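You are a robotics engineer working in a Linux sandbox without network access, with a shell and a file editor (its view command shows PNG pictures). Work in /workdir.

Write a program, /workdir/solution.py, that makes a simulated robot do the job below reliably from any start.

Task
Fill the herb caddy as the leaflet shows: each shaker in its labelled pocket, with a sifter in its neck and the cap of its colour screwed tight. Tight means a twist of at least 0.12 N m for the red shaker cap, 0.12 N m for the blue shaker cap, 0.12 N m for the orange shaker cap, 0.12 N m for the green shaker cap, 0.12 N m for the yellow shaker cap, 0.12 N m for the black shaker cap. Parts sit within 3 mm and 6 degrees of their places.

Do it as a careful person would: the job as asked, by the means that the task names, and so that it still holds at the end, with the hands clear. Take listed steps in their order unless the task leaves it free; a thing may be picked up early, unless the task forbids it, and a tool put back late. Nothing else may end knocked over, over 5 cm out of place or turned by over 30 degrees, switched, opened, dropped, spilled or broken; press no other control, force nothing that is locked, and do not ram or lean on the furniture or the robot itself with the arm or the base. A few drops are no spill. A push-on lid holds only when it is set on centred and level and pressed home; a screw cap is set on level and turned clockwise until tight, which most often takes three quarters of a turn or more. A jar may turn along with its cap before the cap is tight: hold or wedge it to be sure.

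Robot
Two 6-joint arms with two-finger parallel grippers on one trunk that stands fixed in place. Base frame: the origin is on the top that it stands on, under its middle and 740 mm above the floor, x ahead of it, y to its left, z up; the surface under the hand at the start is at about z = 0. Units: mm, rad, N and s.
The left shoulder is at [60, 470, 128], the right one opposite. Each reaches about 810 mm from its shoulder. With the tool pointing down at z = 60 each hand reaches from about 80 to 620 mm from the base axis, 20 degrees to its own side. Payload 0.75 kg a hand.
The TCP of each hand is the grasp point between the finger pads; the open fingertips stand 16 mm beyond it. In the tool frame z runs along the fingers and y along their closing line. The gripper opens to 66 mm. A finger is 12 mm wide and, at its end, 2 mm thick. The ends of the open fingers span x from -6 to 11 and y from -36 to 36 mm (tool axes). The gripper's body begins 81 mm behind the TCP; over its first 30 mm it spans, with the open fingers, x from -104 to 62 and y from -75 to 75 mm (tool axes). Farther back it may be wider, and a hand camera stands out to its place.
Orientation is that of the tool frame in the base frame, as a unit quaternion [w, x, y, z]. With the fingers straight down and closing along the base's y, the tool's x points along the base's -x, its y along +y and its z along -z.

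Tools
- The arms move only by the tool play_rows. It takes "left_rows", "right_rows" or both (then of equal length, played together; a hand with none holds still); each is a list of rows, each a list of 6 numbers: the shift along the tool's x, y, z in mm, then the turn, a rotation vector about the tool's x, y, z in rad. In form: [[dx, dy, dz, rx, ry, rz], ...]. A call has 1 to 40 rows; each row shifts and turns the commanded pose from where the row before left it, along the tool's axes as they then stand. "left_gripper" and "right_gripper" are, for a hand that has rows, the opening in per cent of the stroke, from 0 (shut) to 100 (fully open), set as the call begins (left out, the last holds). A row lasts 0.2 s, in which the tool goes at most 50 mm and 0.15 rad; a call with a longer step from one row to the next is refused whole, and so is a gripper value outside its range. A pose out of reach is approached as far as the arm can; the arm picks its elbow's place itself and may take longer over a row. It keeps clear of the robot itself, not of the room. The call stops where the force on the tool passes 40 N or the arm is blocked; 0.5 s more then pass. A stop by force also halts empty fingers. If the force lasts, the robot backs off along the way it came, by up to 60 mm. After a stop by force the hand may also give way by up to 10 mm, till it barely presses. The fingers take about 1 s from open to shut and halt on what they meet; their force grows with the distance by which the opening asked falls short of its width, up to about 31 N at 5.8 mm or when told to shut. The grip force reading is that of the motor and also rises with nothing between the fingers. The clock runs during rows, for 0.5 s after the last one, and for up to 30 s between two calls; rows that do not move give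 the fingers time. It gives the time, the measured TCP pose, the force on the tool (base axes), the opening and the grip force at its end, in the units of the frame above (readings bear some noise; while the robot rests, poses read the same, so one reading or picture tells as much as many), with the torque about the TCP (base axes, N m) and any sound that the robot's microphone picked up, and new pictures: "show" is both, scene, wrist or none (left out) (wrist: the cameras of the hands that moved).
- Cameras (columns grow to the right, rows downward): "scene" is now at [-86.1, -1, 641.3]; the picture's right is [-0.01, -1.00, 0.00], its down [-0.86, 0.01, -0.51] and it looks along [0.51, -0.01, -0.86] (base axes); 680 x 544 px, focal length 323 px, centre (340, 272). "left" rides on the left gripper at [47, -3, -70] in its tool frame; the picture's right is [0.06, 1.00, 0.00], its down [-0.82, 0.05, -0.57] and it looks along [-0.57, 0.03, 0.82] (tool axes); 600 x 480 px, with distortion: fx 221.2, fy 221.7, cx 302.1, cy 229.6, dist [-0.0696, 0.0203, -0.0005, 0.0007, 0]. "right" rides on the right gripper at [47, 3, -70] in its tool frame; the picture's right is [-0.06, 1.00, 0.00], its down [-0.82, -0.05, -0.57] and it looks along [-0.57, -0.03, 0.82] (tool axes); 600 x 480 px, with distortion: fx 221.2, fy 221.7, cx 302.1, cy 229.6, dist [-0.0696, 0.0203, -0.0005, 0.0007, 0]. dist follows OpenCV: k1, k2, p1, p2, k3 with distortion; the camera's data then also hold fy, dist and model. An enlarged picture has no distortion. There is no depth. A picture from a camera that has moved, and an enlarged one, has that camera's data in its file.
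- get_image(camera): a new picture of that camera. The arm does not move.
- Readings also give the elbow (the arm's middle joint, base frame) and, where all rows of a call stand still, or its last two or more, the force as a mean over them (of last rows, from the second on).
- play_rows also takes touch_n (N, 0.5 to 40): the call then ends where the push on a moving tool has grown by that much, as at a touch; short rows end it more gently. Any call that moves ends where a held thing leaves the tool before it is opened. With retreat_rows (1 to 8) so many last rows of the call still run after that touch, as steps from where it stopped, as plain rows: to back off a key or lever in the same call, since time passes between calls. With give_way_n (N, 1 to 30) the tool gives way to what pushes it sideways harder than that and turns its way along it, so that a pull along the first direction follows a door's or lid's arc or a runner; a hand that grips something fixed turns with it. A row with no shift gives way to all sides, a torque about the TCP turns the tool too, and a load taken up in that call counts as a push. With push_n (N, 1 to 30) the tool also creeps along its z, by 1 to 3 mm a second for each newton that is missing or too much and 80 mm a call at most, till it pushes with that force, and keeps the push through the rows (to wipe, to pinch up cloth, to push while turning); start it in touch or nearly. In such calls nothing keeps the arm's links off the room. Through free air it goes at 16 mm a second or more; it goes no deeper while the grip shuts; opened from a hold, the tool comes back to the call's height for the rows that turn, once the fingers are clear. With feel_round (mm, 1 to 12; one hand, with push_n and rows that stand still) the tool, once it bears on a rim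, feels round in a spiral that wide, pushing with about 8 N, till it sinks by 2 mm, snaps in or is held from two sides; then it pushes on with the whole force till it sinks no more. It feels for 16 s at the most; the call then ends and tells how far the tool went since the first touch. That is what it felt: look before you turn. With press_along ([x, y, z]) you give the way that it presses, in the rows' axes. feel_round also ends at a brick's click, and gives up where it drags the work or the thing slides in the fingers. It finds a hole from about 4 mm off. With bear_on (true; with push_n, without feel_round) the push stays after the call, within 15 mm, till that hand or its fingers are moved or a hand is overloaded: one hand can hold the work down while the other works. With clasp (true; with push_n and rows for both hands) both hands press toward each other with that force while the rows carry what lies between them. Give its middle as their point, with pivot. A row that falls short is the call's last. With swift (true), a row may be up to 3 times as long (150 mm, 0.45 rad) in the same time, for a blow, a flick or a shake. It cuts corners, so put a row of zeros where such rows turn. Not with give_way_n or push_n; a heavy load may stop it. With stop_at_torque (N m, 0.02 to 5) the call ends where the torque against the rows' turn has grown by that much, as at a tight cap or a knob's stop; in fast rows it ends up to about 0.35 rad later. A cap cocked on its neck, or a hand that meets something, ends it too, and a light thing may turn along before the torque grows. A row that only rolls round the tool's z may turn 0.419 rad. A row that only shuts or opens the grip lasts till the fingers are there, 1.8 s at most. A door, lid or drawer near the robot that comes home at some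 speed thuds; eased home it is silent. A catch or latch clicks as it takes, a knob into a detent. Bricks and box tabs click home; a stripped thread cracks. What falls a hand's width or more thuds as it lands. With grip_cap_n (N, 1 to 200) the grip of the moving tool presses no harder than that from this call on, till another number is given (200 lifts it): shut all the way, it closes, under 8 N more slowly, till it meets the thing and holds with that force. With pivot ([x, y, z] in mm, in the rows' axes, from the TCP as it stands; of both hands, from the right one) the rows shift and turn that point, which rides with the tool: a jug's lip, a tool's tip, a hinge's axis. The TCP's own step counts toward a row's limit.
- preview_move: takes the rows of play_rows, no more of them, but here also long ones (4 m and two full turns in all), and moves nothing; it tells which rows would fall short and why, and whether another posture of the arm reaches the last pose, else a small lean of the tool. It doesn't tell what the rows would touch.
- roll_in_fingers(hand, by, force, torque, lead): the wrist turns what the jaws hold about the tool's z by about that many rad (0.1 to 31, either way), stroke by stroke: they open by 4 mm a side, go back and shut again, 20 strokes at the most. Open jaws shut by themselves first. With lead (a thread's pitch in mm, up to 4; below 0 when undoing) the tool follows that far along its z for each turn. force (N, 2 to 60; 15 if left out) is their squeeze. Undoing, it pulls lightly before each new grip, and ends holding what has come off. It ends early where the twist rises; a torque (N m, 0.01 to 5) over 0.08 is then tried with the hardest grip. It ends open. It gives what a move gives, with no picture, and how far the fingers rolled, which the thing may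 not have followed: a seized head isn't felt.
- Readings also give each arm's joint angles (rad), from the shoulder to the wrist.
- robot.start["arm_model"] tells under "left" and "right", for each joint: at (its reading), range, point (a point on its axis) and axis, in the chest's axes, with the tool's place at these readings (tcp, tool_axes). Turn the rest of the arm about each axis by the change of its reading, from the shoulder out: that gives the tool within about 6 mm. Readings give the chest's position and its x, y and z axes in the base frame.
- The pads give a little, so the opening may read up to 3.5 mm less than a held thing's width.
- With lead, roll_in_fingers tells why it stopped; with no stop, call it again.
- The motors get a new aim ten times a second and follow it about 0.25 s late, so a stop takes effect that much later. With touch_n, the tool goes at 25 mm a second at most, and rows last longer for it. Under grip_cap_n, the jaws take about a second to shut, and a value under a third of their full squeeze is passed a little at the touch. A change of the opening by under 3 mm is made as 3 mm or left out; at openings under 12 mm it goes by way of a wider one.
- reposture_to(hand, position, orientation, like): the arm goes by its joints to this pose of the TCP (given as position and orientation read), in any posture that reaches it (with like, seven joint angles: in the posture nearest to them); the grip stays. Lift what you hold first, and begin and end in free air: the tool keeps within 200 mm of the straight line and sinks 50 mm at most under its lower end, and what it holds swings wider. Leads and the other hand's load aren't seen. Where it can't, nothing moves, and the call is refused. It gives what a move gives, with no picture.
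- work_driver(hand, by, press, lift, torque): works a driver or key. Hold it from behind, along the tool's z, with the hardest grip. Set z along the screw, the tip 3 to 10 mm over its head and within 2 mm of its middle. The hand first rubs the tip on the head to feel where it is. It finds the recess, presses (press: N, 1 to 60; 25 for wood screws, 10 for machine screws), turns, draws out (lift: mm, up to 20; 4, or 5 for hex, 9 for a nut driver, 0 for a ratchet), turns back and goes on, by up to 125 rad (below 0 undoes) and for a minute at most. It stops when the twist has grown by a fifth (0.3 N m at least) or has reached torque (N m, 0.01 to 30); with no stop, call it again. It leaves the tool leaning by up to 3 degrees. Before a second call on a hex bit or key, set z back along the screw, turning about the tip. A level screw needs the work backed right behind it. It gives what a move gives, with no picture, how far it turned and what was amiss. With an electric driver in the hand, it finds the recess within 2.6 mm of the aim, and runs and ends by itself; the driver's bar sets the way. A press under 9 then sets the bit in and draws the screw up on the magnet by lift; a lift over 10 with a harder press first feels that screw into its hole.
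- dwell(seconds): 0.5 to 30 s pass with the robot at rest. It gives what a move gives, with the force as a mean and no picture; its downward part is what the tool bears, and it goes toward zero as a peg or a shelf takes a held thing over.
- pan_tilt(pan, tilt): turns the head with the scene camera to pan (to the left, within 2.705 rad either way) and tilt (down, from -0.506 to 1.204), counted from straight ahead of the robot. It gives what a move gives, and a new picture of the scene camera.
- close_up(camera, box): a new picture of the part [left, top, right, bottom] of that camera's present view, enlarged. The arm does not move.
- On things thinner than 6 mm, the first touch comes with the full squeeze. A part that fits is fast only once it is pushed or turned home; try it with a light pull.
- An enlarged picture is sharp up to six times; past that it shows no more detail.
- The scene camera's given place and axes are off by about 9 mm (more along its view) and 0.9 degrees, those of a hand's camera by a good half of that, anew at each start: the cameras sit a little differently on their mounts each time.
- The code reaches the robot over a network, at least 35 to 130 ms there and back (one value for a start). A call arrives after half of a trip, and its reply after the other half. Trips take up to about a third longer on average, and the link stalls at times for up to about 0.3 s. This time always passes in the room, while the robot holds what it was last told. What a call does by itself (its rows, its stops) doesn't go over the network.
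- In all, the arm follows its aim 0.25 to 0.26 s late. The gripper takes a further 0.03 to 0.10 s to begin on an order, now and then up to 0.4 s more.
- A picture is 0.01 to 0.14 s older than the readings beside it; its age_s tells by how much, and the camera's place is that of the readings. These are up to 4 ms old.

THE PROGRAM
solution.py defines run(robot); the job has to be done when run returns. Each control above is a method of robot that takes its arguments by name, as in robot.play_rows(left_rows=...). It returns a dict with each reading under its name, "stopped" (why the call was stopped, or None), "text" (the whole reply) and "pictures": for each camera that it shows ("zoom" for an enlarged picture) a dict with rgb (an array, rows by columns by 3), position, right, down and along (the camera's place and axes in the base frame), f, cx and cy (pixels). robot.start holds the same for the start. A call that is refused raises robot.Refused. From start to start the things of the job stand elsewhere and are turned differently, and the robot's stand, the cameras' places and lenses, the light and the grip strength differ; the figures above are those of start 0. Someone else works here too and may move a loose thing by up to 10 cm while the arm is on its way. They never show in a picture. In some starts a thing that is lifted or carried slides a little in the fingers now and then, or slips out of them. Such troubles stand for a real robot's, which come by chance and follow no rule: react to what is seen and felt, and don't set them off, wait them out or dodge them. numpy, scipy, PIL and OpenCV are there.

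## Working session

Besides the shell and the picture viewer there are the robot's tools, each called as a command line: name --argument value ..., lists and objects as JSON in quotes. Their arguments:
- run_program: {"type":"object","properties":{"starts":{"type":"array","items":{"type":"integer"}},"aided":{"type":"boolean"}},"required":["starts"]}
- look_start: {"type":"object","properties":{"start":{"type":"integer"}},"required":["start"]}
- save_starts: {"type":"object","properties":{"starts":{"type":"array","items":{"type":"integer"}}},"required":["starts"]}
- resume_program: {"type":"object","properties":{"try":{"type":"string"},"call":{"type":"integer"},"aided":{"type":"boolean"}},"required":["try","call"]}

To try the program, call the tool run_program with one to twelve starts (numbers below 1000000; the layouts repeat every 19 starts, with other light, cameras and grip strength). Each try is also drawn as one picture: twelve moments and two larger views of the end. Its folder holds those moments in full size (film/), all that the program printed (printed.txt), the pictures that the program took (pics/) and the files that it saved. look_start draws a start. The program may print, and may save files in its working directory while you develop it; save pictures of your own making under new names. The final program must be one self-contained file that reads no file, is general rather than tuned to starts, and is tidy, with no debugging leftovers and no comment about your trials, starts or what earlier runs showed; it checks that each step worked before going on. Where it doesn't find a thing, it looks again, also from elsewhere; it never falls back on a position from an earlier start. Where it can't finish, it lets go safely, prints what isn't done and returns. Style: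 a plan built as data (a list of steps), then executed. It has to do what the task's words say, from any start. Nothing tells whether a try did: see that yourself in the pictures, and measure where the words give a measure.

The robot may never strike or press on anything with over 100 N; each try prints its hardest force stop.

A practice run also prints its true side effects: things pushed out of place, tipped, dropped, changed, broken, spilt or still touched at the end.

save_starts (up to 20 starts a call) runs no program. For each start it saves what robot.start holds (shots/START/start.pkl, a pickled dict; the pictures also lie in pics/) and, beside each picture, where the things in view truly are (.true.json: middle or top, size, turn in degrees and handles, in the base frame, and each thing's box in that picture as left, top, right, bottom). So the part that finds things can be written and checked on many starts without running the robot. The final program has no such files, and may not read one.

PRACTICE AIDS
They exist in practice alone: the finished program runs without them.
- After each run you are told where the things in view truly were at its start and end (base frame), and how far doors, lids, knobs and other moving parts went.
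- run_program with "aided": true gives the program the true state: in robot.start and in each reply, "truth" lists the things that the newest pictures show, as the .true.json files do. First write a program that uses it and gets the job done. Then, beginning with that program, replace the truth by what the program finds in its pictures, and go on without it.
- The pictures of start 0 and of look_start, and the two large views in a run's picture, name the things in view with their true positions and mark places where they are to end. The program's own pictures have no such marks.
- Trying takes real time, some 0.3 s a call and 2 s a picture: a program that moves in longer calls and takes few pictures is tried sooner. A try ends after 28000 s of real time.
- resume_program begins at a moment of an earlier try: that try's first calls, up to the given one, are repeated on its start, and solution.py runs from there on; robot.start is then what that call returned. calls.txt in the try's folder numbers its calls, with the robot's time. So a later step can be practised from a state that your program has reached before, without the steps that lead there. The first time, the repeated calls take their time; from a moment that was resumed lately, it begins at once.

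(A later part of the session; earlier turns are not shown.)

View /workdir/pics/mont0.png

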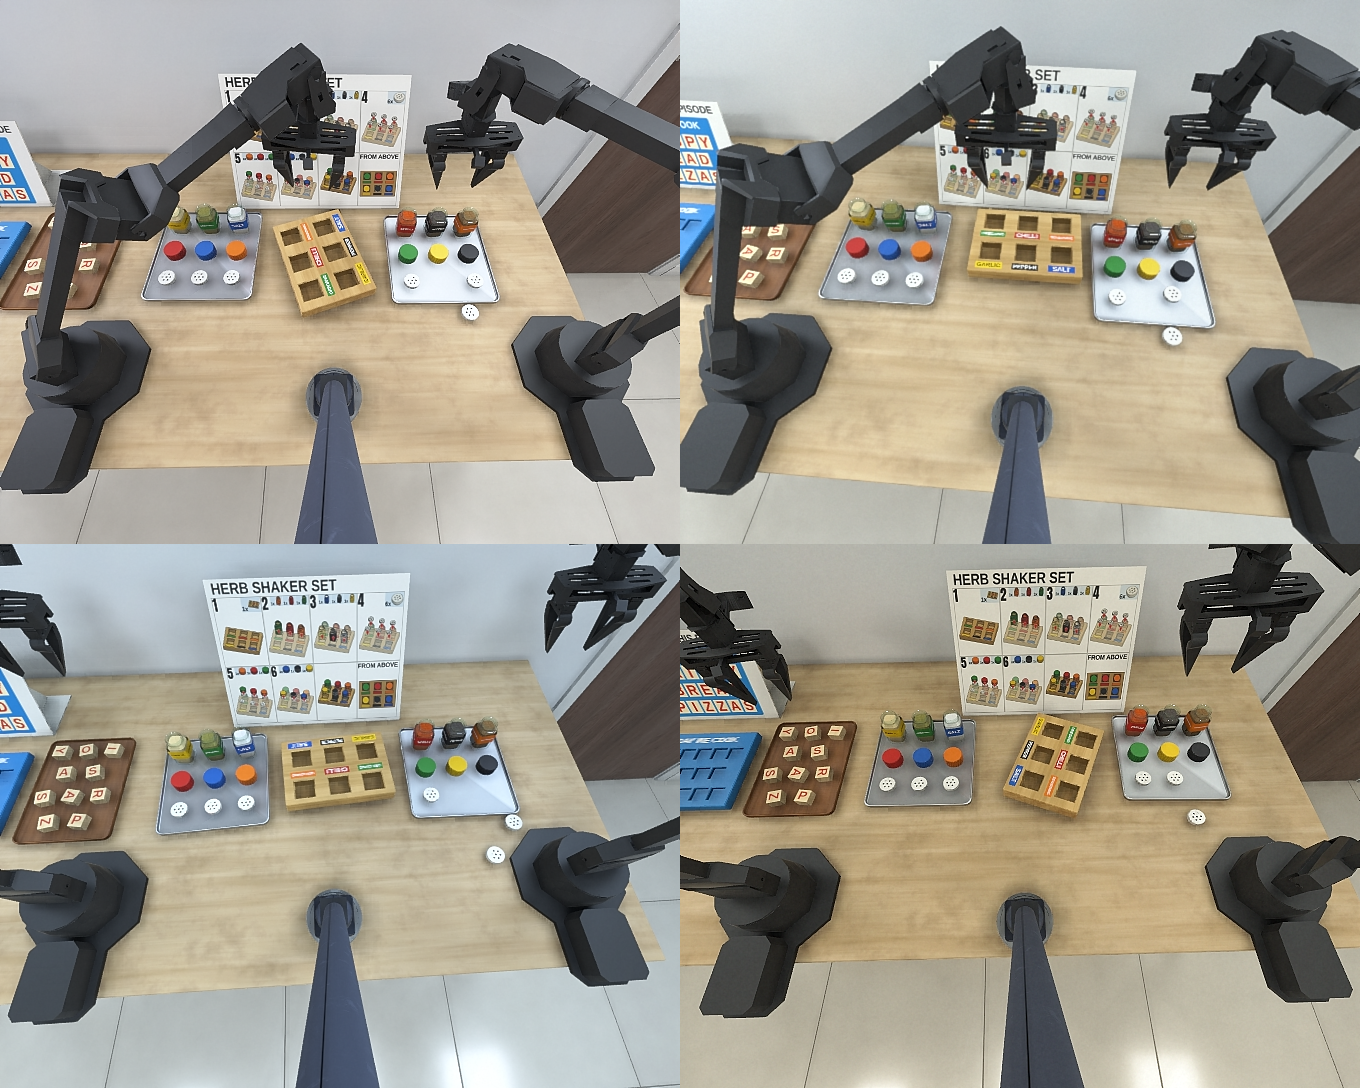

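View /workdir/pics/mont1.png

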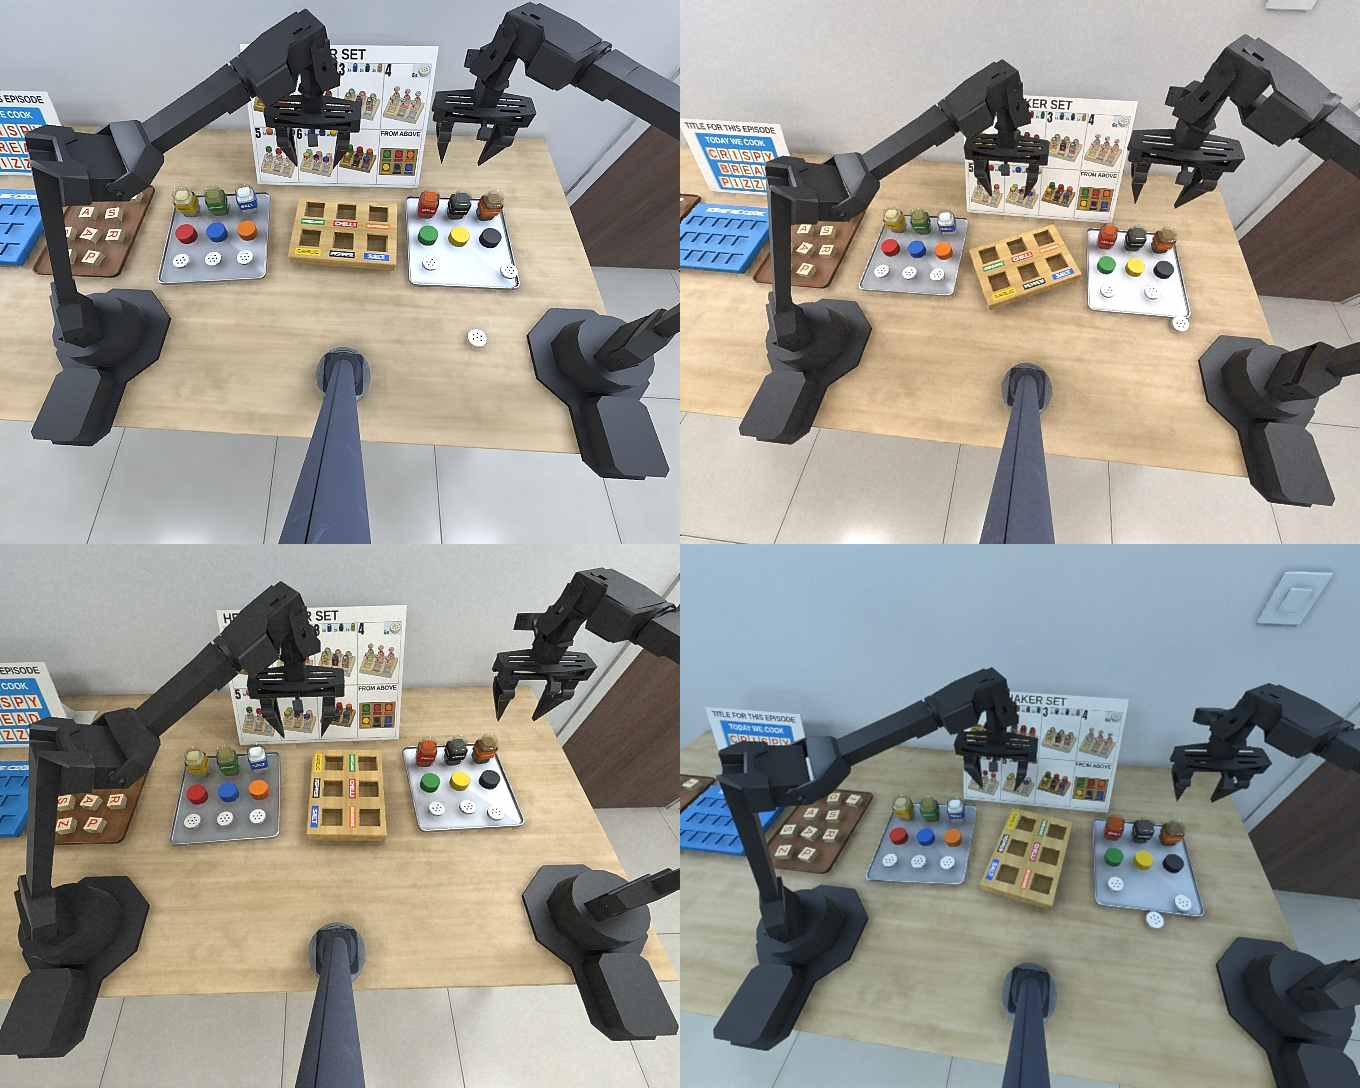

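View /workdir/pics/mont2.png

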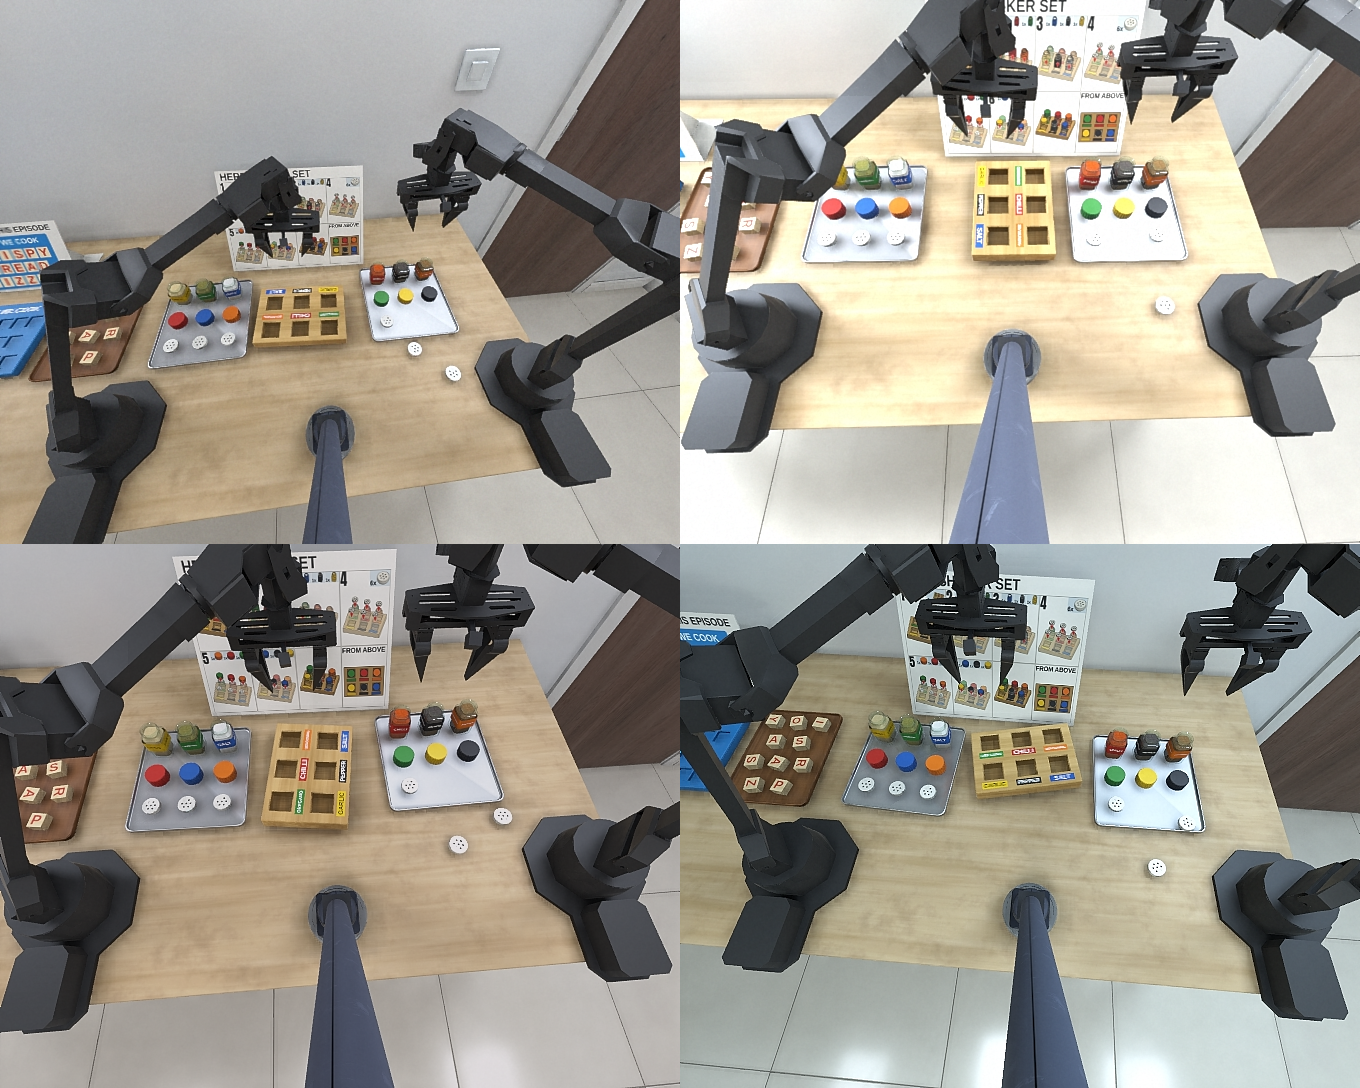

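View /workdir/pics/mont3.png

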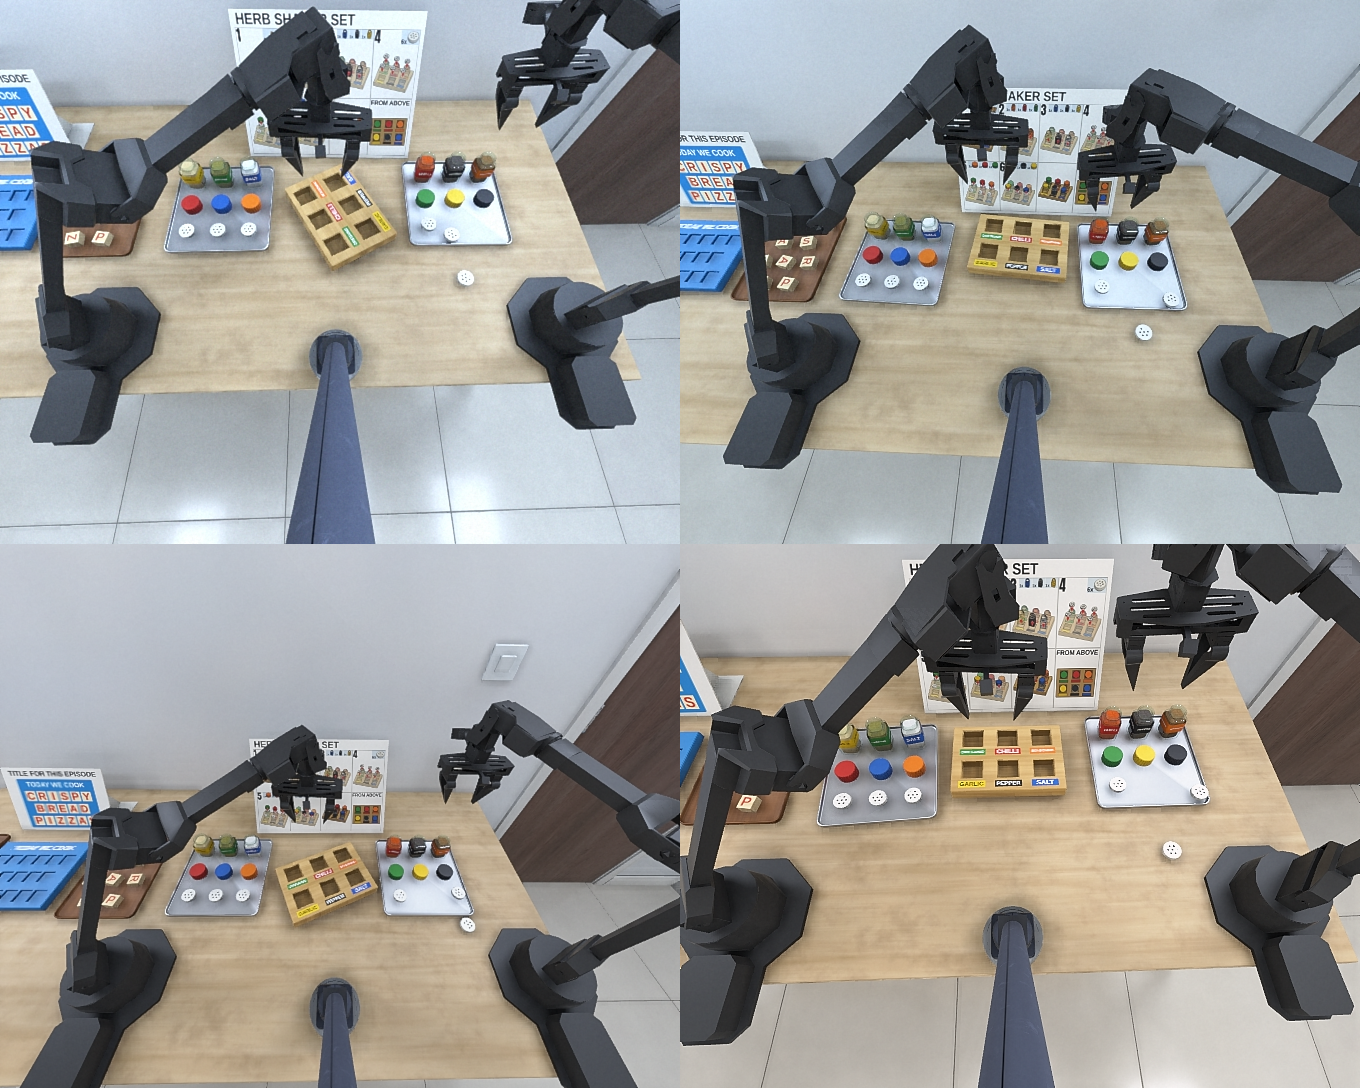

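View /workdir/pics/mont4.png

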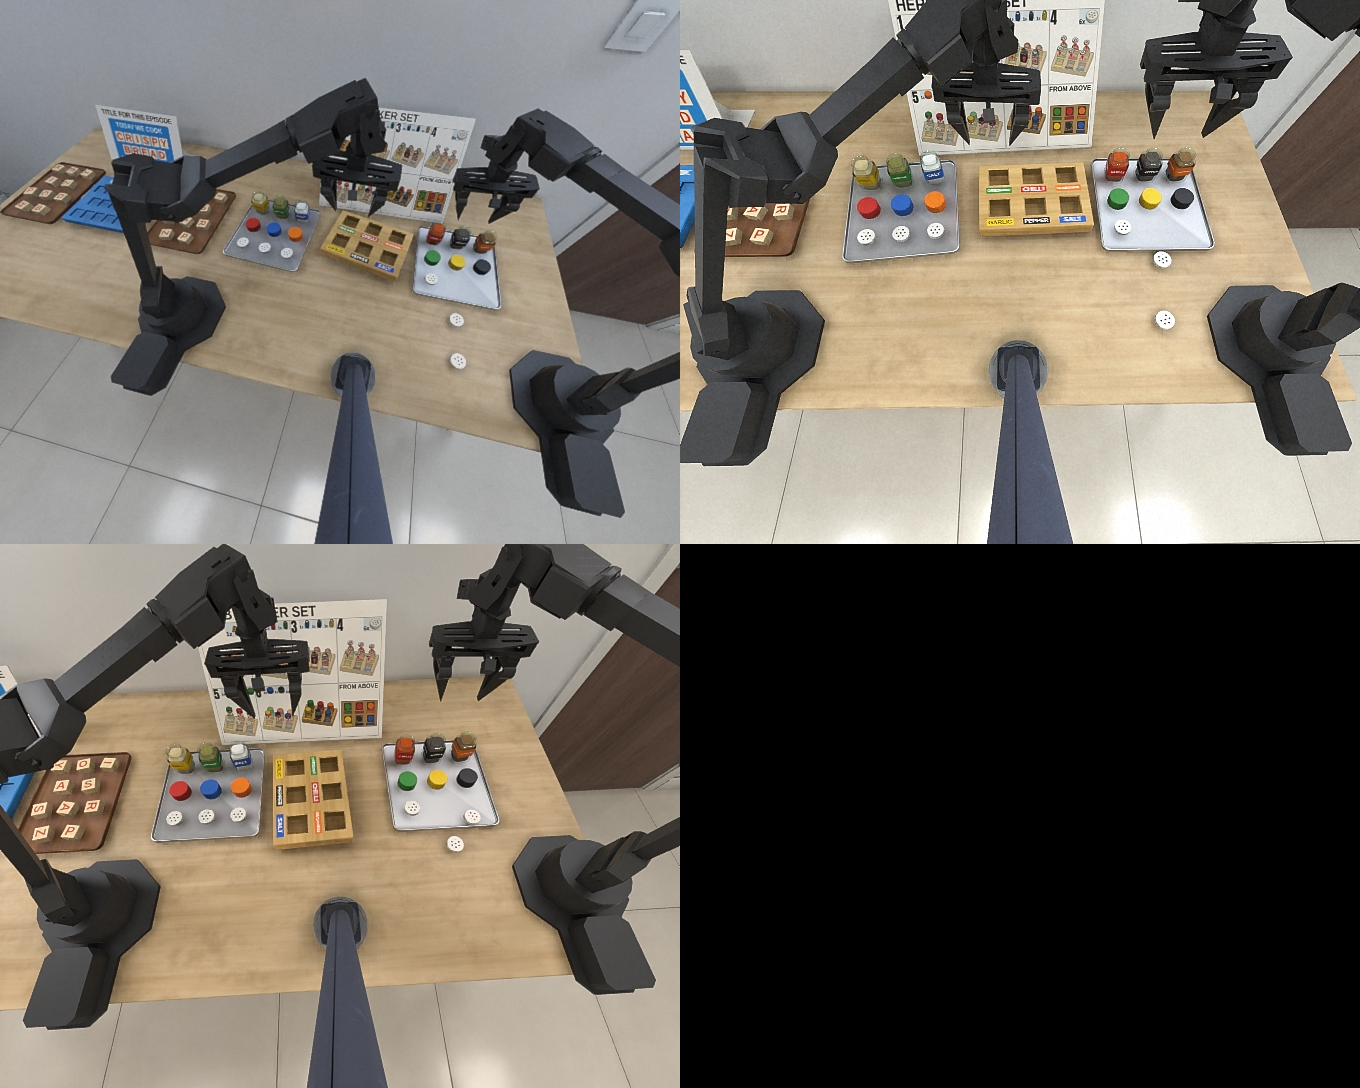

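```bash
cd /workdir; grep -E "start|caddy|salt|garlic|chilli|seasoning" all_true.txt | cut -d'[' -f1,2,3 | sed 's/\[42.0, 42.0, 74.0\]//; s/\[240.0, 170.0, 34.0\]//' | paste - - - - - - | tr -s ' ' | sed 's/\.0//g; s/ shaker//g'; grep -E "start|sifter" all_true.txt | grep -v " 11.0\]" | tr -s ' '| sed 's/\.0//g'; python3 -c "
import pickle
for s in range(19):
    d=pickle.load(open(f'shots/{s}/start.pkl','rb'))
    print(s,d['left_position'],d['left_orientation'],d['right_position'],d['right_orientation'],d['head pan, tilt'],d['pictures']['scene']['position'],d['pictures']['scene']['f'],d['pictures']['left']['f'], d['chest position'])
"
```

```text
--- start 0	 bamboo herb caddy [306, 25, 17] 19 0 	 chilli [394, -178, 41] -95 0 	 garlic [407, 371, 41] -95 0 	 salt [407, 227, 41] -82 0 	 seasoning [394, -322, 41] -82 0 
--- start 1	 bamboo herb caddy [362, 15, 17] -90 0 	 chilli [394, -178, 41] -95 0 	 garlic [400, 388, 41] -94 0 	 salt [401, 244, 41] -81 0 	 seasoning [394, -322, 41] -82 0 
--- start 2	 bamboo herb caddy [330, -21, 17] 95 0 	 chilli [400, -230, 41] -96 0 	 garlic [394, 333, 41] -91 0 	 salt [403, 189, 41] -78 0 	 seasoning [399, -374, 41] -83 0 
--- start 3	 bamboo herb caddy [358, -83, 17] 158 0 	 chilli [456, -284, 41] -97 0 	 garlic [456, 301, 41] -95 0 	 salt [455, 157, 41] -82 0 	 seasoning [452, -428, 41] -84 0 
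--- start 4	 bamboo herb caddy [327, 12, 17] -93 0 	 chilli [402, -183, 41] -95 0 	 garlic [380, 395, 41] -89 0 	 salt [396, 252, 41] -76 0 	 seasoning [401, -327, 41] -82 0 
--- start 5	 bamboo herb caddy [301, 33, 17] -64 0 	 chilli [394, -178, 41] -95 0 	 garlic [394, 394, 41] -94 0 	 salt [397, 250, 41] -81 0 	 seasoning [394, -322, 41] -82 0 
--- start 6	 bamboo herb caddy [352, -29, 17] 178 0 	 chilli [449, -226, 41] -93 0 	 garlic [431, 326, 41] -92 0 	 salt [439, 182, 41] -79 0 	 seasoning [454, -370, 41] -80 0 
--- start 7	 bamboo herb caddy [303, 30, 17] 170 0 	 chilli [394, -178, 41] -95 0 	 garlic [387, 385, 41] -90 0 	 salt [399, 241, 41] -77 0 	 seasoning [394, -322, 41] -82 0 
--- start 8	 bamboo herb caddy [294, 54, 17] 86 0 	 chilli [394, -178, 41] -95 0 	 garlic [388, 394, 41] -94 0 	 salt [391, 250, 41] -81 0 	 seasoning [394, -322, 41] -82 0 
--- start 9	 bamboo herb caddy [323, -7, 17] 180 0 	 chilli [394, -178, 41] -95 0 	 garlic [405, 384, 41] -95 0 	 salt [405, 240, 41] -82 0 	 seasoning [394, -322, 41] -82 0 
--- start 10	 bamboo herb caddy [298, 36, 17] -7 0 	 chilli [400, -167, 41] -94 0 	 garlic [395, 361, 41] -96 0 	 salt [392, 217, 41] -83 0 	 seasoning [403, -311, 41] -81 0 
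--- start 11	 bamboo herb caddy [348, 35, 17] -78 0 	 chilli [394, -178, 41] -95 0 	 garlic [398, 382, 41] -98 0 	 salt [391, 238, 41] -85 0 	 seasoning [394, -322, 41] -82 0 
--- start 12	 bamboo herb caddy [335, -14, 17] 28 0 	 chilli [449, -229, 41] -96 0 	 garlic [444, 342, 41] -95 0 	 salt [444, 198, 41] -82 0 	 seasoning [446, -373, 41] -83 0 
--- start 13	 bamboo herb caddy [355, 20, 17] -95 0 	 chilli [394, -178, 41] -95 0 	 garlic [395, 395, 41] -97 0 	 salt [389, 252, 41] -84 0 	 seasoning [394, -322, 41] -82 0 
--- start 14	 bamboo herb caddy [292, 27, 17] -66 0 	 chilli [394, -178, 41] -95 0 	 garlic [394, 392, 41] -95 0 	 salt [394, 248, 41] -82 0 	 seasoning [394, -322, 41] -82 0 
--- start 15	 bamboo herb caddy [375, 2, 17] -90 0 	 chilli [455, -230, 41] -94 0 	 garlic [429, 354, 41] -91 0 	 salt [438, 210, 41] -78 0 	 seasoning [456, -374, 41] -81 0 
--- start 16	 bamboo herb caddy [385, 29, 17] -101 0 	 chilli [453, -169, 41] -95 0 	 garlic [452, 396, 41] -98 0 	 salt [445, 252, 41] -85 0 	 seasoning [453, -313, 41] -82 0 
--- start 17	 bamboo herb caddy [373, -39, 17] -88 0 	 chilli [444, -228, 41] -95 0 	 garlic [424, 329, 41] -89 0 	 salt [438, 186, 41] -76 0 	 seasoning [444, -372, 41] -82 0 
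--- start 18	 bamboo herb caddy [291, 53, 17] -177 0 	 chilli [394, -178, 41] -95 0 	 garlic [400, 363, 41] -95 0 	 salt [400, 219, 41] -82 0 	 seasoning [394, -322, 41] -82 0 
--- start 0
 white sifter [172, -294, 7] [36, 36, 14] 154 0 [0, 14] 
--- start 1
 white sifter [172, -279, 7] [36, 36, 14] -27 0 [0, 14] 
--- start 2
 white sifter [108, -336, 7] [36, 36, 14] -40 0 [0, 14] 
 white sifter [179, -395, 7] [36, 36, 14] -80 0 [0, 14] 
--- start 3
 white sifter [210, -376, 7] [36, 36, 14] -145 0 [0, 14] 
--- start 4
 white sifter [89, -263, 7] [36, 36, 14] 50 0 [0, 14] 
--- start 5
 white sifter [180, -339, 9] [36, 36, 14] -90 10 [-1, 19] 
--- start 6
--- start 7
 white sifter [175, -257, 7] [36, 36, 14] 8 0 [0, 14] 
--- start 8
 white sifter [93, -306, 7] [36, 36, 14] -126 0 [0, 14] 
 white sifter [163, -232, 7] [36, 36, 14] -20 0 [0, 14] 
--- start 9
 white sifter [97, -298, 7] [36, 36, 14] 28 0 [0, 14] 
--- start 10
 white sifter [118, -243, 7] [36, 36, 14] 15 0 [0, 14] 
 white sifter [170, -346, 7] [36, 36, 14] 83 0 [0, 14] 
--- start 11
 white sifter [109, -254, 7] [36, 36, 14] 106 0 [0, 14] 
--- start 12
 white sifter [164, -288, 7] [36, 36, 14] 176 0 [0, 14] 
--- start 13
 white sifter [139, -258, 7] [36, 36, 14] -145 0 [0, 14] 
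--- start 14
 white sifter [170, -339, 7] [36, 36, 14] 5 0 [0, 14] 
--- start 15
 white sifter [157, -315, 7] [36, 36, 14] 150 0 [0, 14] 
--- start 16
 white sifter [93, -243, 7] [36, 36, 14] 10 0 [0, 14] 
 white sifter [199, -240, 7] [36, 36, 14] -3 0 [0, 14] 
--- start 17
 white sifter [93, -280, 7] [36, 36, 14] -75 0 [0, 14] 
 white sifter [221, -300, 7] [36, 36, 14] -123 0 [0, 14] 
--- start 18
 white sifter [156, -257, 7] [36, 36, 14] -126 0 [0, 14] 
0 [349.8, 42.9, 222.0] [-0.005, 0.003, 1.0, 0.007] [347.1, -231.5, 224.1] [-0.005, -0.002, 1.0, -0.004] [-0.012, 1.037] [-86.1  -1.  641.3] 323.3 221.2 [0.1, 0.1, 128.0]
1 [349.1, 52.0, 221.1] [-0.004, 0.003, 1.0, 0.007] [374.2, -263.5, 222.3] [-0.006, -0.001, 1.0, -0.004] [0.07, 1.019] [-85.    5.2 642.6] 340.7 221.2 [0.1, -0.2, 127.8]
2 [396.3, 469.4, 267.1] [-0.008, 0.0, 1.0, 0.001] [401.8, -430.2, 272.3] [-0.007, 0.0, 1.0, -0.002] [-0.054, 1.121] [-92.9  -3.7 635.4] 321.4 221.2 [-0.0, -0.2, 128.0]
3 [395.3, 471.0, 203.1] [-0.007, 0.0, 1.0, -0.001] [311.6, -278.9, 313.6] [-0.005, -0.001, 1.0, -0.004] [-0.028, 1.089] [-90.3  -2.  637.5] 318.7 221.2 [-0.1, -0.2, 127.9]
4 [346.0, 67.4, 221.3] [-0.004, 0.003, 1.0, 0.006] [365.7, -201.1, 222.3] [-0.005, -0.002, 1.0, -0.005] [0.051, 1.084] [-89.9   3.5 637.9] 315.4 221.2 [-0.0, 0.1, 128.3]
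5 [346.0, 63.7, 221.8] [-0.006, 0.004, 1.0, 0.007] [292.2, -198.9, 288.1] [-0.004, -0.002, 1.0, -0.005] [0.098, 1.047] [-87.2   7.2 640.5] 288.5 221.2 [0.0, -0.0, 128.0]
6 [349.0, 48.1, 221.9] [-0.006, 0.003, 1.0, 0.007] [379.3, -344.0, 223.8] [-0.007, -0.002, 1.0, -0.003] [-0.016, 1.019] [-84.9  -1.1 642.5] 325.0 221.2 [0.1, -0.0, 127.9]
7 [337.7, 100.6, 222.8] [-0.005, 0.003, 1.0, 0.007] [354.4, -292.2, 224.2] [-0.007, -0.002, 1.0, -0.003] [0.143, 0.902] [-77.5  11.9 651.9] 291.1 221.2 [0.1, 0.1, 128.2]
8 [346.1, 66.4, 222.0] [-0.005, 0.003, 1.0, 0.008] [332.4, -252.0, 285.3] [-0.006, -0.003, 1.0, -0.004] [-0.108, 0.887] [-76.2  -9.1 653.1] 261.9 221.2 [-0.2, 0.0, 127.9]
9 [350.2, 39.9, 221.8] [-0.005, 0.002, 1.0, 0.007] [344.7, -235.2, 247.6] [-0.005, -0.003, 1.0, -0.004] [-0.028, 1.157] [-95.7  -1.9 633. ] 338.1 221.2 [0.1, 0.2, 128.1]
10 [348.7, 49.7, 221.8] [-0.004, 0.003, 1.0, 0.007] [300.5, -185.7, 274.5] [-0.005, -0.002, 1.0, -0.006] [-0.066, 1.124] [-93.2  -4.5 635.1] 336.0 221.2 [-0.0, -0.0, 127.8]
11 [334.3, 112.4, 268.7] [-0.004, 0.003, 1.0, 0.005] [331.4, -254.7, 273.5] [-0.004, -0.001, 1.0, -0.004] [0.086, 1.115] [-92.6   5.8 635.6] 311.4 221.2 [-0.2, 0.0, 128.0]
12 [287.9, 12.6, 222.1] [-0.003, 0.003, 1.0, 0.007] [371.4, -340.6, 245.0] [-0.006, -0.002, 1.0, -0.003] [-0.037, 1.147] [-95.   -2.4 633.6] 305.8 221.2 [-0.1, 0.0, 127.9]
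13 [344.9, 74.8, 253.1] [-0.004, 0.003, 1.0, 0.007] [316.0, -155.5, 222.8] [-0.005, -0.003, 1.0, -0.005] [0.044, 1.054] [-87.5   3.1 640. ] 291.2 221.2 [0.0, -0.0, 128.0]
14 [346.4, 60.2, 222.4] [-0.005, 0.003, 1.0, 0.006] [377.7, -295.9, 263.2] [-0.004, -0.002, 1.0, -0.003] [-0.01, 0.826] [-71.9  -0.9 658.4] 257.4 221.2 [-0.1, 0.0, 127.9]
15 [287.2, 25.0, 265.2] [-0.004, 0.002, 1.0, 0.007] [287.7, -205.1, 314.0] [-0.004, -0.002, 1.0, -0.004] [-0.049, 1.121] [-92.8  -3.3 635.4] 353.6 221.2 [-0.1, 0.0, 127.9]
16 [278.4, 75.0, 274.9] [-0.004, 0.003, 1.0, 0.008] [365.5, -200.2, 222.3] [-0.006, -0.003, 1.0, -0.004] [0.215, 1.038] [-88.1  15.7 641.1] 256.1 221.2 [-0.0, 0.0, 127.7]
17 [349.2, 45.6, 221.1] [-0.004, 0.002, 1.0, 0.007] [278.7, -217.8, 299.9] [-0.004, -0.002, 1.0, -0.005] [-0.016, 1.14] [-94.3  -1.1 634.1] 336.5 221.2 [0.1, 0.0, 127.8]
18 [338.2, 99.3, 247.0] [-0.005, 0.003, 1.0, 0.006] [345.1, -235.0, 256.4] [-0.006, -0.003, 1.0, -0.005] [-0.051, 1.094] [-90.7  -3.6 637.2] 310.0 221.2 [0.0, 0.1, 128.1]
```

```bash
cd /workdir; cat > solution.py <<'EOF'
import numpy as np, os, pickle
def run(robot):
    print(os.getcwd(), [a for a in dir(robot) if not a.startswith('_')])
    print(robot.start.get('truth'))
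    for box in ([200,20,420,196],[205,45,315,125],[300,45,410,125],[215,105,315,185],[305,105,415,185],[270,180,410,292],[155,170,275,290],[395,165,535,300],[160,180,260,225],[405,170,505,215]):
        r=robot.close_up(camera='scene',box=box)
        print(box,{k:(v if k!='rgb' else v.shape) for k,v in r['pictures']['zoom'].items()}, r.get('time'), r['text'][:300])
    r=robot.get_image(camera='left')
    print(r.keys(), r['text'])
EOF
```

```text
(no output)
```

run_program --starts '[2]' --aided true

```text
start 2: the program ran to its end; ended at 1 s after 11 calls; force stops 0; side effects: none; picture: runs/002_start2/film.png
truly, at the start (base frame, mm): bamboo herb caddy middle [330.0, -21.0, 17.0], turned 95.0 degrees; garlic shaker middle [394.0, 333.0, 41.0], turned -91.0 degrees; white sifter middle [248.0, 324.0, 11.0], turned -86.0 degrees; oregano shaker middle [398.0, 261.0, 41.0], turned -82.0 degrees; white sifter middle [252.0, 252.0, 11.0], turned -86.0 degrees; salt shaker middle [403.0, 189.0, 41.0], turned -78.0 degrees; white sifter middle [257.0, 181.0, 11.0], turned -86.0 degrees; chilli shaker middle [400.0, -230.0, 41.0], turned -96.0 degrees; white sifter middle [254.0, -229.0, 11.0], turned -91.0 degrees; pepper shaker middle [400.0, -302.0, 41.0], turned -87.0 degrees; white sifter middle [108.0, -336.0, 7.0], turned -40.0 degrees; seasoning shaker middle [399.0, -374.0, 41.0], turned -83.0 degrees; white sifter middle [179.0, -395.0, 7.0], turned -80.0 degrees; red shaker cap middle [321.0, 329.0, 15.0], turned -86.0 degrees; blue shaker cap middle [325.0, 257.0, 15.0], turned -86.0 degrees; orange shaker cap middle [330.0, 185.0, 15.0], turned -86.0 degrees
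truly, at the end (base frame, mm): bamboo herb caddy middle [330.0, -21.0, 17.0], turned 95.0 degrees; garlic shaker middle [394.0, 333.0, 41.0], turned -91.0 degrees; white sifter middle [248.0, 324.0, 11.0], turned -86.0 degrees; oregano shaker middle [398.0, 261.0, 41.0], turned -82.0 degrees; white sifter middle [252.0, 252.0, 11.0], turned -86.0 degrees; salt shaker middle [403.0, 189.0, 41.0], turned -78.0 degrees; white sifter middle [257.0, 181.0, 11.0], turned -86.0 degrees; chilli shaker middle [400.0, -230.0, 41.0], turned -96.0 degrees; white sifter middle [254.0, -229.0, 11.0], turned -91.0 degrees; pepper shaker middle [400.0, -302.0, 41.0], turned -87.0 degrees; white sifter middle [108.0, -336.0, 7.0], turned -40.0 degrees; seasoning shaker middle [399.0, -374.0, 41.0], turned -83.0 degrees; white sifter middle [179.0, -395.0, 7.0], turned -80.0 degrees; red shaker cap middle [321.0, 329.0, 15.0], turned -86.0 degrees; blue shaker cap middle [325.0, 257.0, 15.0], turned -86.0 degrees; orange shaker cap middle [330.0, 185.0, 15.0], turned -86.0 degrees
0236, -0.9001]), 'f': 1987.0, 'cx': 247.3, 'cy': 1428.0, 'age_s': 0.033, 'rgb': (544, 680, 3)} None 6.18 times; it has an f, cx and cy of its own
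[215, 105, 315, 185] {'position': array([-92.9,  -3.7, 635.4]), 'right': array([-0.0541, -0.9985,  0.    ]), 'down': array([-0.8988,  0.0487, -0.4357]), 'along': array([ 0.4351, -0.0236, -0.9001]), 'f': 2185.7, 'cx': 850.0, 'cy': 1135.6, 'age_s': 0.023, 'rgb': (544, 680, 3)} None 6.80 times; it has an f, cx and cy of its own
[305, 105, 415, 185] {'position': array([-92.9,  -3.7, 635.4]), 'right': array([-0.0541, -0.9985,  0.    ]), 'down': array([-0.8988,  0.0487, -0.4357]), 'along': array([ 0.4351, -0.0236, -0.9001]), 'f': 1987.0, 'cx': 216.4, 'cy': 1057.1, 'age_s': 0.046, 'rgb': (544, 680, 3)} None 6.18 times; it has an f, cx and cy of its own
[270, 180, 410, 292] {'position': array([-92.9,  -3.7, 635.4]), 'right': array([-0.0541, -0.9985,  0.    ]), 'down': array([-0.8988,  0.0487, -0.4357]), 'along': array([ 0.4351, -0.0236, -0.9001]), 'f': 1561.2, 'cx': 340.0, 'cy': 446.9, 'age_s': 0.049, 'rgb': (544, 680, 3)} None 4.86 times; it has an f, cx and cy of its own
[155, 170, 275, 290] {'position': array([-92.9,  -3.7, 635.4]), 'right': array([-0.0541, -0.9985,  0.    ]), 'down': array([-0.8988,  0.0487, -0.4357]), 'along': array([ 0.4351, -0.0236, -0.9001]), 'f': 1457.2, 'cx': 906.7, 'cy': 462.4, 'age_s': 0.039, 'rgb': (544, 680, 3)} None 4.53 times; it has an f, cx and cy of its own
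[395, 165, 535, 300] {'position': array([-92.9,  -3.7, 635.4]), 'right': array([-0.0541, -0.9985,  0.    ]), 'down': array([-0.8988,  0.0487, -0.4357]), 'along': array([ 0.4351, -0.0236, -0.9001]), 'f': 1295.3, 'cx': -163.7, 'cy': 431.2, 'age_s': 0.052, 'rgb': (544, 680, 3)} None 4.03 times; it has an f, cx and cy of its own
[160, 180, 260, 225] {'position': array([-92.9,  -3.7, 635.4]), 'right': array([-0.0541, -0.9985,  0.    ]), 'down': array([-0.8988,  0.0487, -0.4357]), 'along': array([ 0.4351, -0.0236, -0.9001]), 'f': 2185.7, 'cx': 1224.0, 'cy': 744.6, 'age_s': 0.032, 'rgb': (544, 680, 3)} None 6.80 times; it has an f, cx and cy of its own
[405, 170, 505, 215] {'position': array([-92.9,  -3.7, 635.4]), 'right': array([-0.0541, -0.9985,  0.    ]), 'down': array([-0.8988,  0.0487, -0.4357]), 'along': array([ 0.4351, -0.0236, -0.9001]), 'f': 2185.7, 'cx': -442.0, 'cy': 812.6, 'age_s': 0.022, 'rgb': (544, 680, 3)} None 6.80 times; it has an f, cx and cy of its own
dict_keys(['stopped', 'text', 'taken', 'truth', 'pictures']) taken
```

```bash
cd /workdir; ls -R runs/002_start2 | head -60; head -c 1500 runs/002_start2/printed.txt; cat runs/002_start2/calls.txt; python3 -c "
from PIL import Image
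import glob, numpy as np
fs=sorted(glob.glob('runs/002_start2/pics/*zoom*.png'))
print(fs)
ims=[np.array(Image.open(f).convert('RGB')) for f in fs]
print([i.shape for i in ims])
Image.fromarray(np.vstack([np.hstack(ims[1:3]),np.hstack(ims[3:5])])).save('pics/m.png')
Image.fromarray(np.vstack([np.hstack(ims[5:7]),np.hstack(ims[8:10])])).save('pics/m2.png')
"
```

```text
runs/002_start2:
calls.txt
film
film.png
pics
printed.txt
solution.py

runs/002_start2/film:
00_0s.png
01_0s.png
02_0s.png
03_0s.png
04_0s.png
05_0s.png
06_1s.png
07_1s.png
08_1s.png
09_1s.png
10_1s.png
11_1s.png

runs/002_start2/pics:
000_left.json
000_left.png
000_right.json
000_right.png
000_scene.json
000_scene.png
001_zoom.json
001_zoom.png
002_zoom.json
002_zoom.png
003_zoom.json
003_zoom.png
004_zoom.json
004_zoom.png
005_zoom.json
005_zoom.png
006_zoom.json
006_zoom.png
007_zoom.json
007_zoom.png
008_zoom.json
008_zoom.png
009_zoom.json
009_zoom.png
010_zoom.json
010_zoom.png
011_left.json
011_left.png
/workdir/runs/002_start2 ['Refused', 'start']
[{'name': 'bamboo herb caddy', 'centre': [330.0, -21.0, 17.0], 'size': [240.0, 170.0, 34.0], 'yaw': 95.0, 'tilt': 0, 'foot_top_z': [0.0, 34.0]}, {'name': 'garlic shaker', 'centre': [394.0, 333.0, 41.0], 'size': [42.0, 42.0, 74.0], 'yaw': -91.0, 'tilt': 0, 'foot_top_z': [4.0, 78.0]}, {'name': 'white sifter', 'centre': [248.0, 324.0, 11.0], 'size': [36.0, 36.0, 14.0], 'yaw': -86.0, 'tilt': 0, 'foot_top_z': [4.0, 18.0]}, {'name': 'oregano shaker', 'centre': [398.0, 261.0, 41.0], 'size': [42.0, 42.0, 74.0], 'yaw': -82.0, 'tilt': 0, 'foot_top_z': [4.0, 78.0]}, {'name': 'white sifter', 'centre': [252.0, 252.0, 11.0], 'size': [36.0, 36.0, 14.0], 'yaw': -86.0, 'tilt': 0, 'foot_top_z': [4.0, 18.0]}, {'name': 'salt shaker', 'centre': [403.0, 189.0, 41.0], 'size':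 [42.0, 42.0, 74.0], 'yaw': -78.0, 'tilt': 0, 'foot_top_z': [4.0, 78.0]}, {'name': 'white sifter', 'centre': [257.0, 181.0, 11.0], 'size': [36.0, 36.0, 14.0], 'yaw': -86.0, 'tilt': 0, 'foot_top_z': [4.0, 18.0]}, {'name': 'chilli shaker', 'centre': [400.0, -230.0, 41.0], 'size': [42.0, 42.0, 74.0], 'yaw': -96.0, 'tilt': 0, 'foot_top_z': [4.0, 78.0]}, {'name': 'white sifter', 'centre': [254.0, -229.0, 11.0], 'size': [36.0, 36.0, 14.0], 'yaw': -91.0, 'tilt': 0, 'foot_top_z': [4.0, 18.0]}, {'name': 'pepper shaker', 'centre': [400.0, -302.0, 41.0], 'size': [42.0, 42.0, 74.0], 'yaw': -87.0, 'tilt': 0, 'foot_top_z': [4.0, 78.0]}, {'name': 'white sifter', 'centre': [108.0, -336.0, 7.0], 'si1 0.1 s close_up
2 0.1 s close_up
3 0.2 s close_up
4 0.3 s close_up
5 0.4 s close_up
6 0.5 s close_up
7 0.6 s close_up
8 0.7 s close_up
9 0.7 s close_up
10 0.8 s close_up
11 0.9 s get_image
['runs/002_start2/pics/001_zoom.png', 'runs/002_start2/pics/002_zoom.png', 'runs/002_start2/pics/003_zoom.png', 'runs/002_start2/pics/004_zoom.png', 'runs/002_start2/pics/005_zoom.png', 'runs/002_start2/pics/006_zoom.png', 'runs/002_start2/pics/007_zoom.png', 'runs/002_start2/pics/008_zoom.png', 'runs/002_start2/pics/009_zoom.png', 'runs/002_start2/pics/010_zoom.png']
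[(544, 680, 3), (544, 680, 3), (544, 680, 3), (544, 680, 3), (544, 680, 3), (544, 680, 3), (544, 680, 3), (544, 680, 3), (544, 680, 3), (544, 680, 3)]
```

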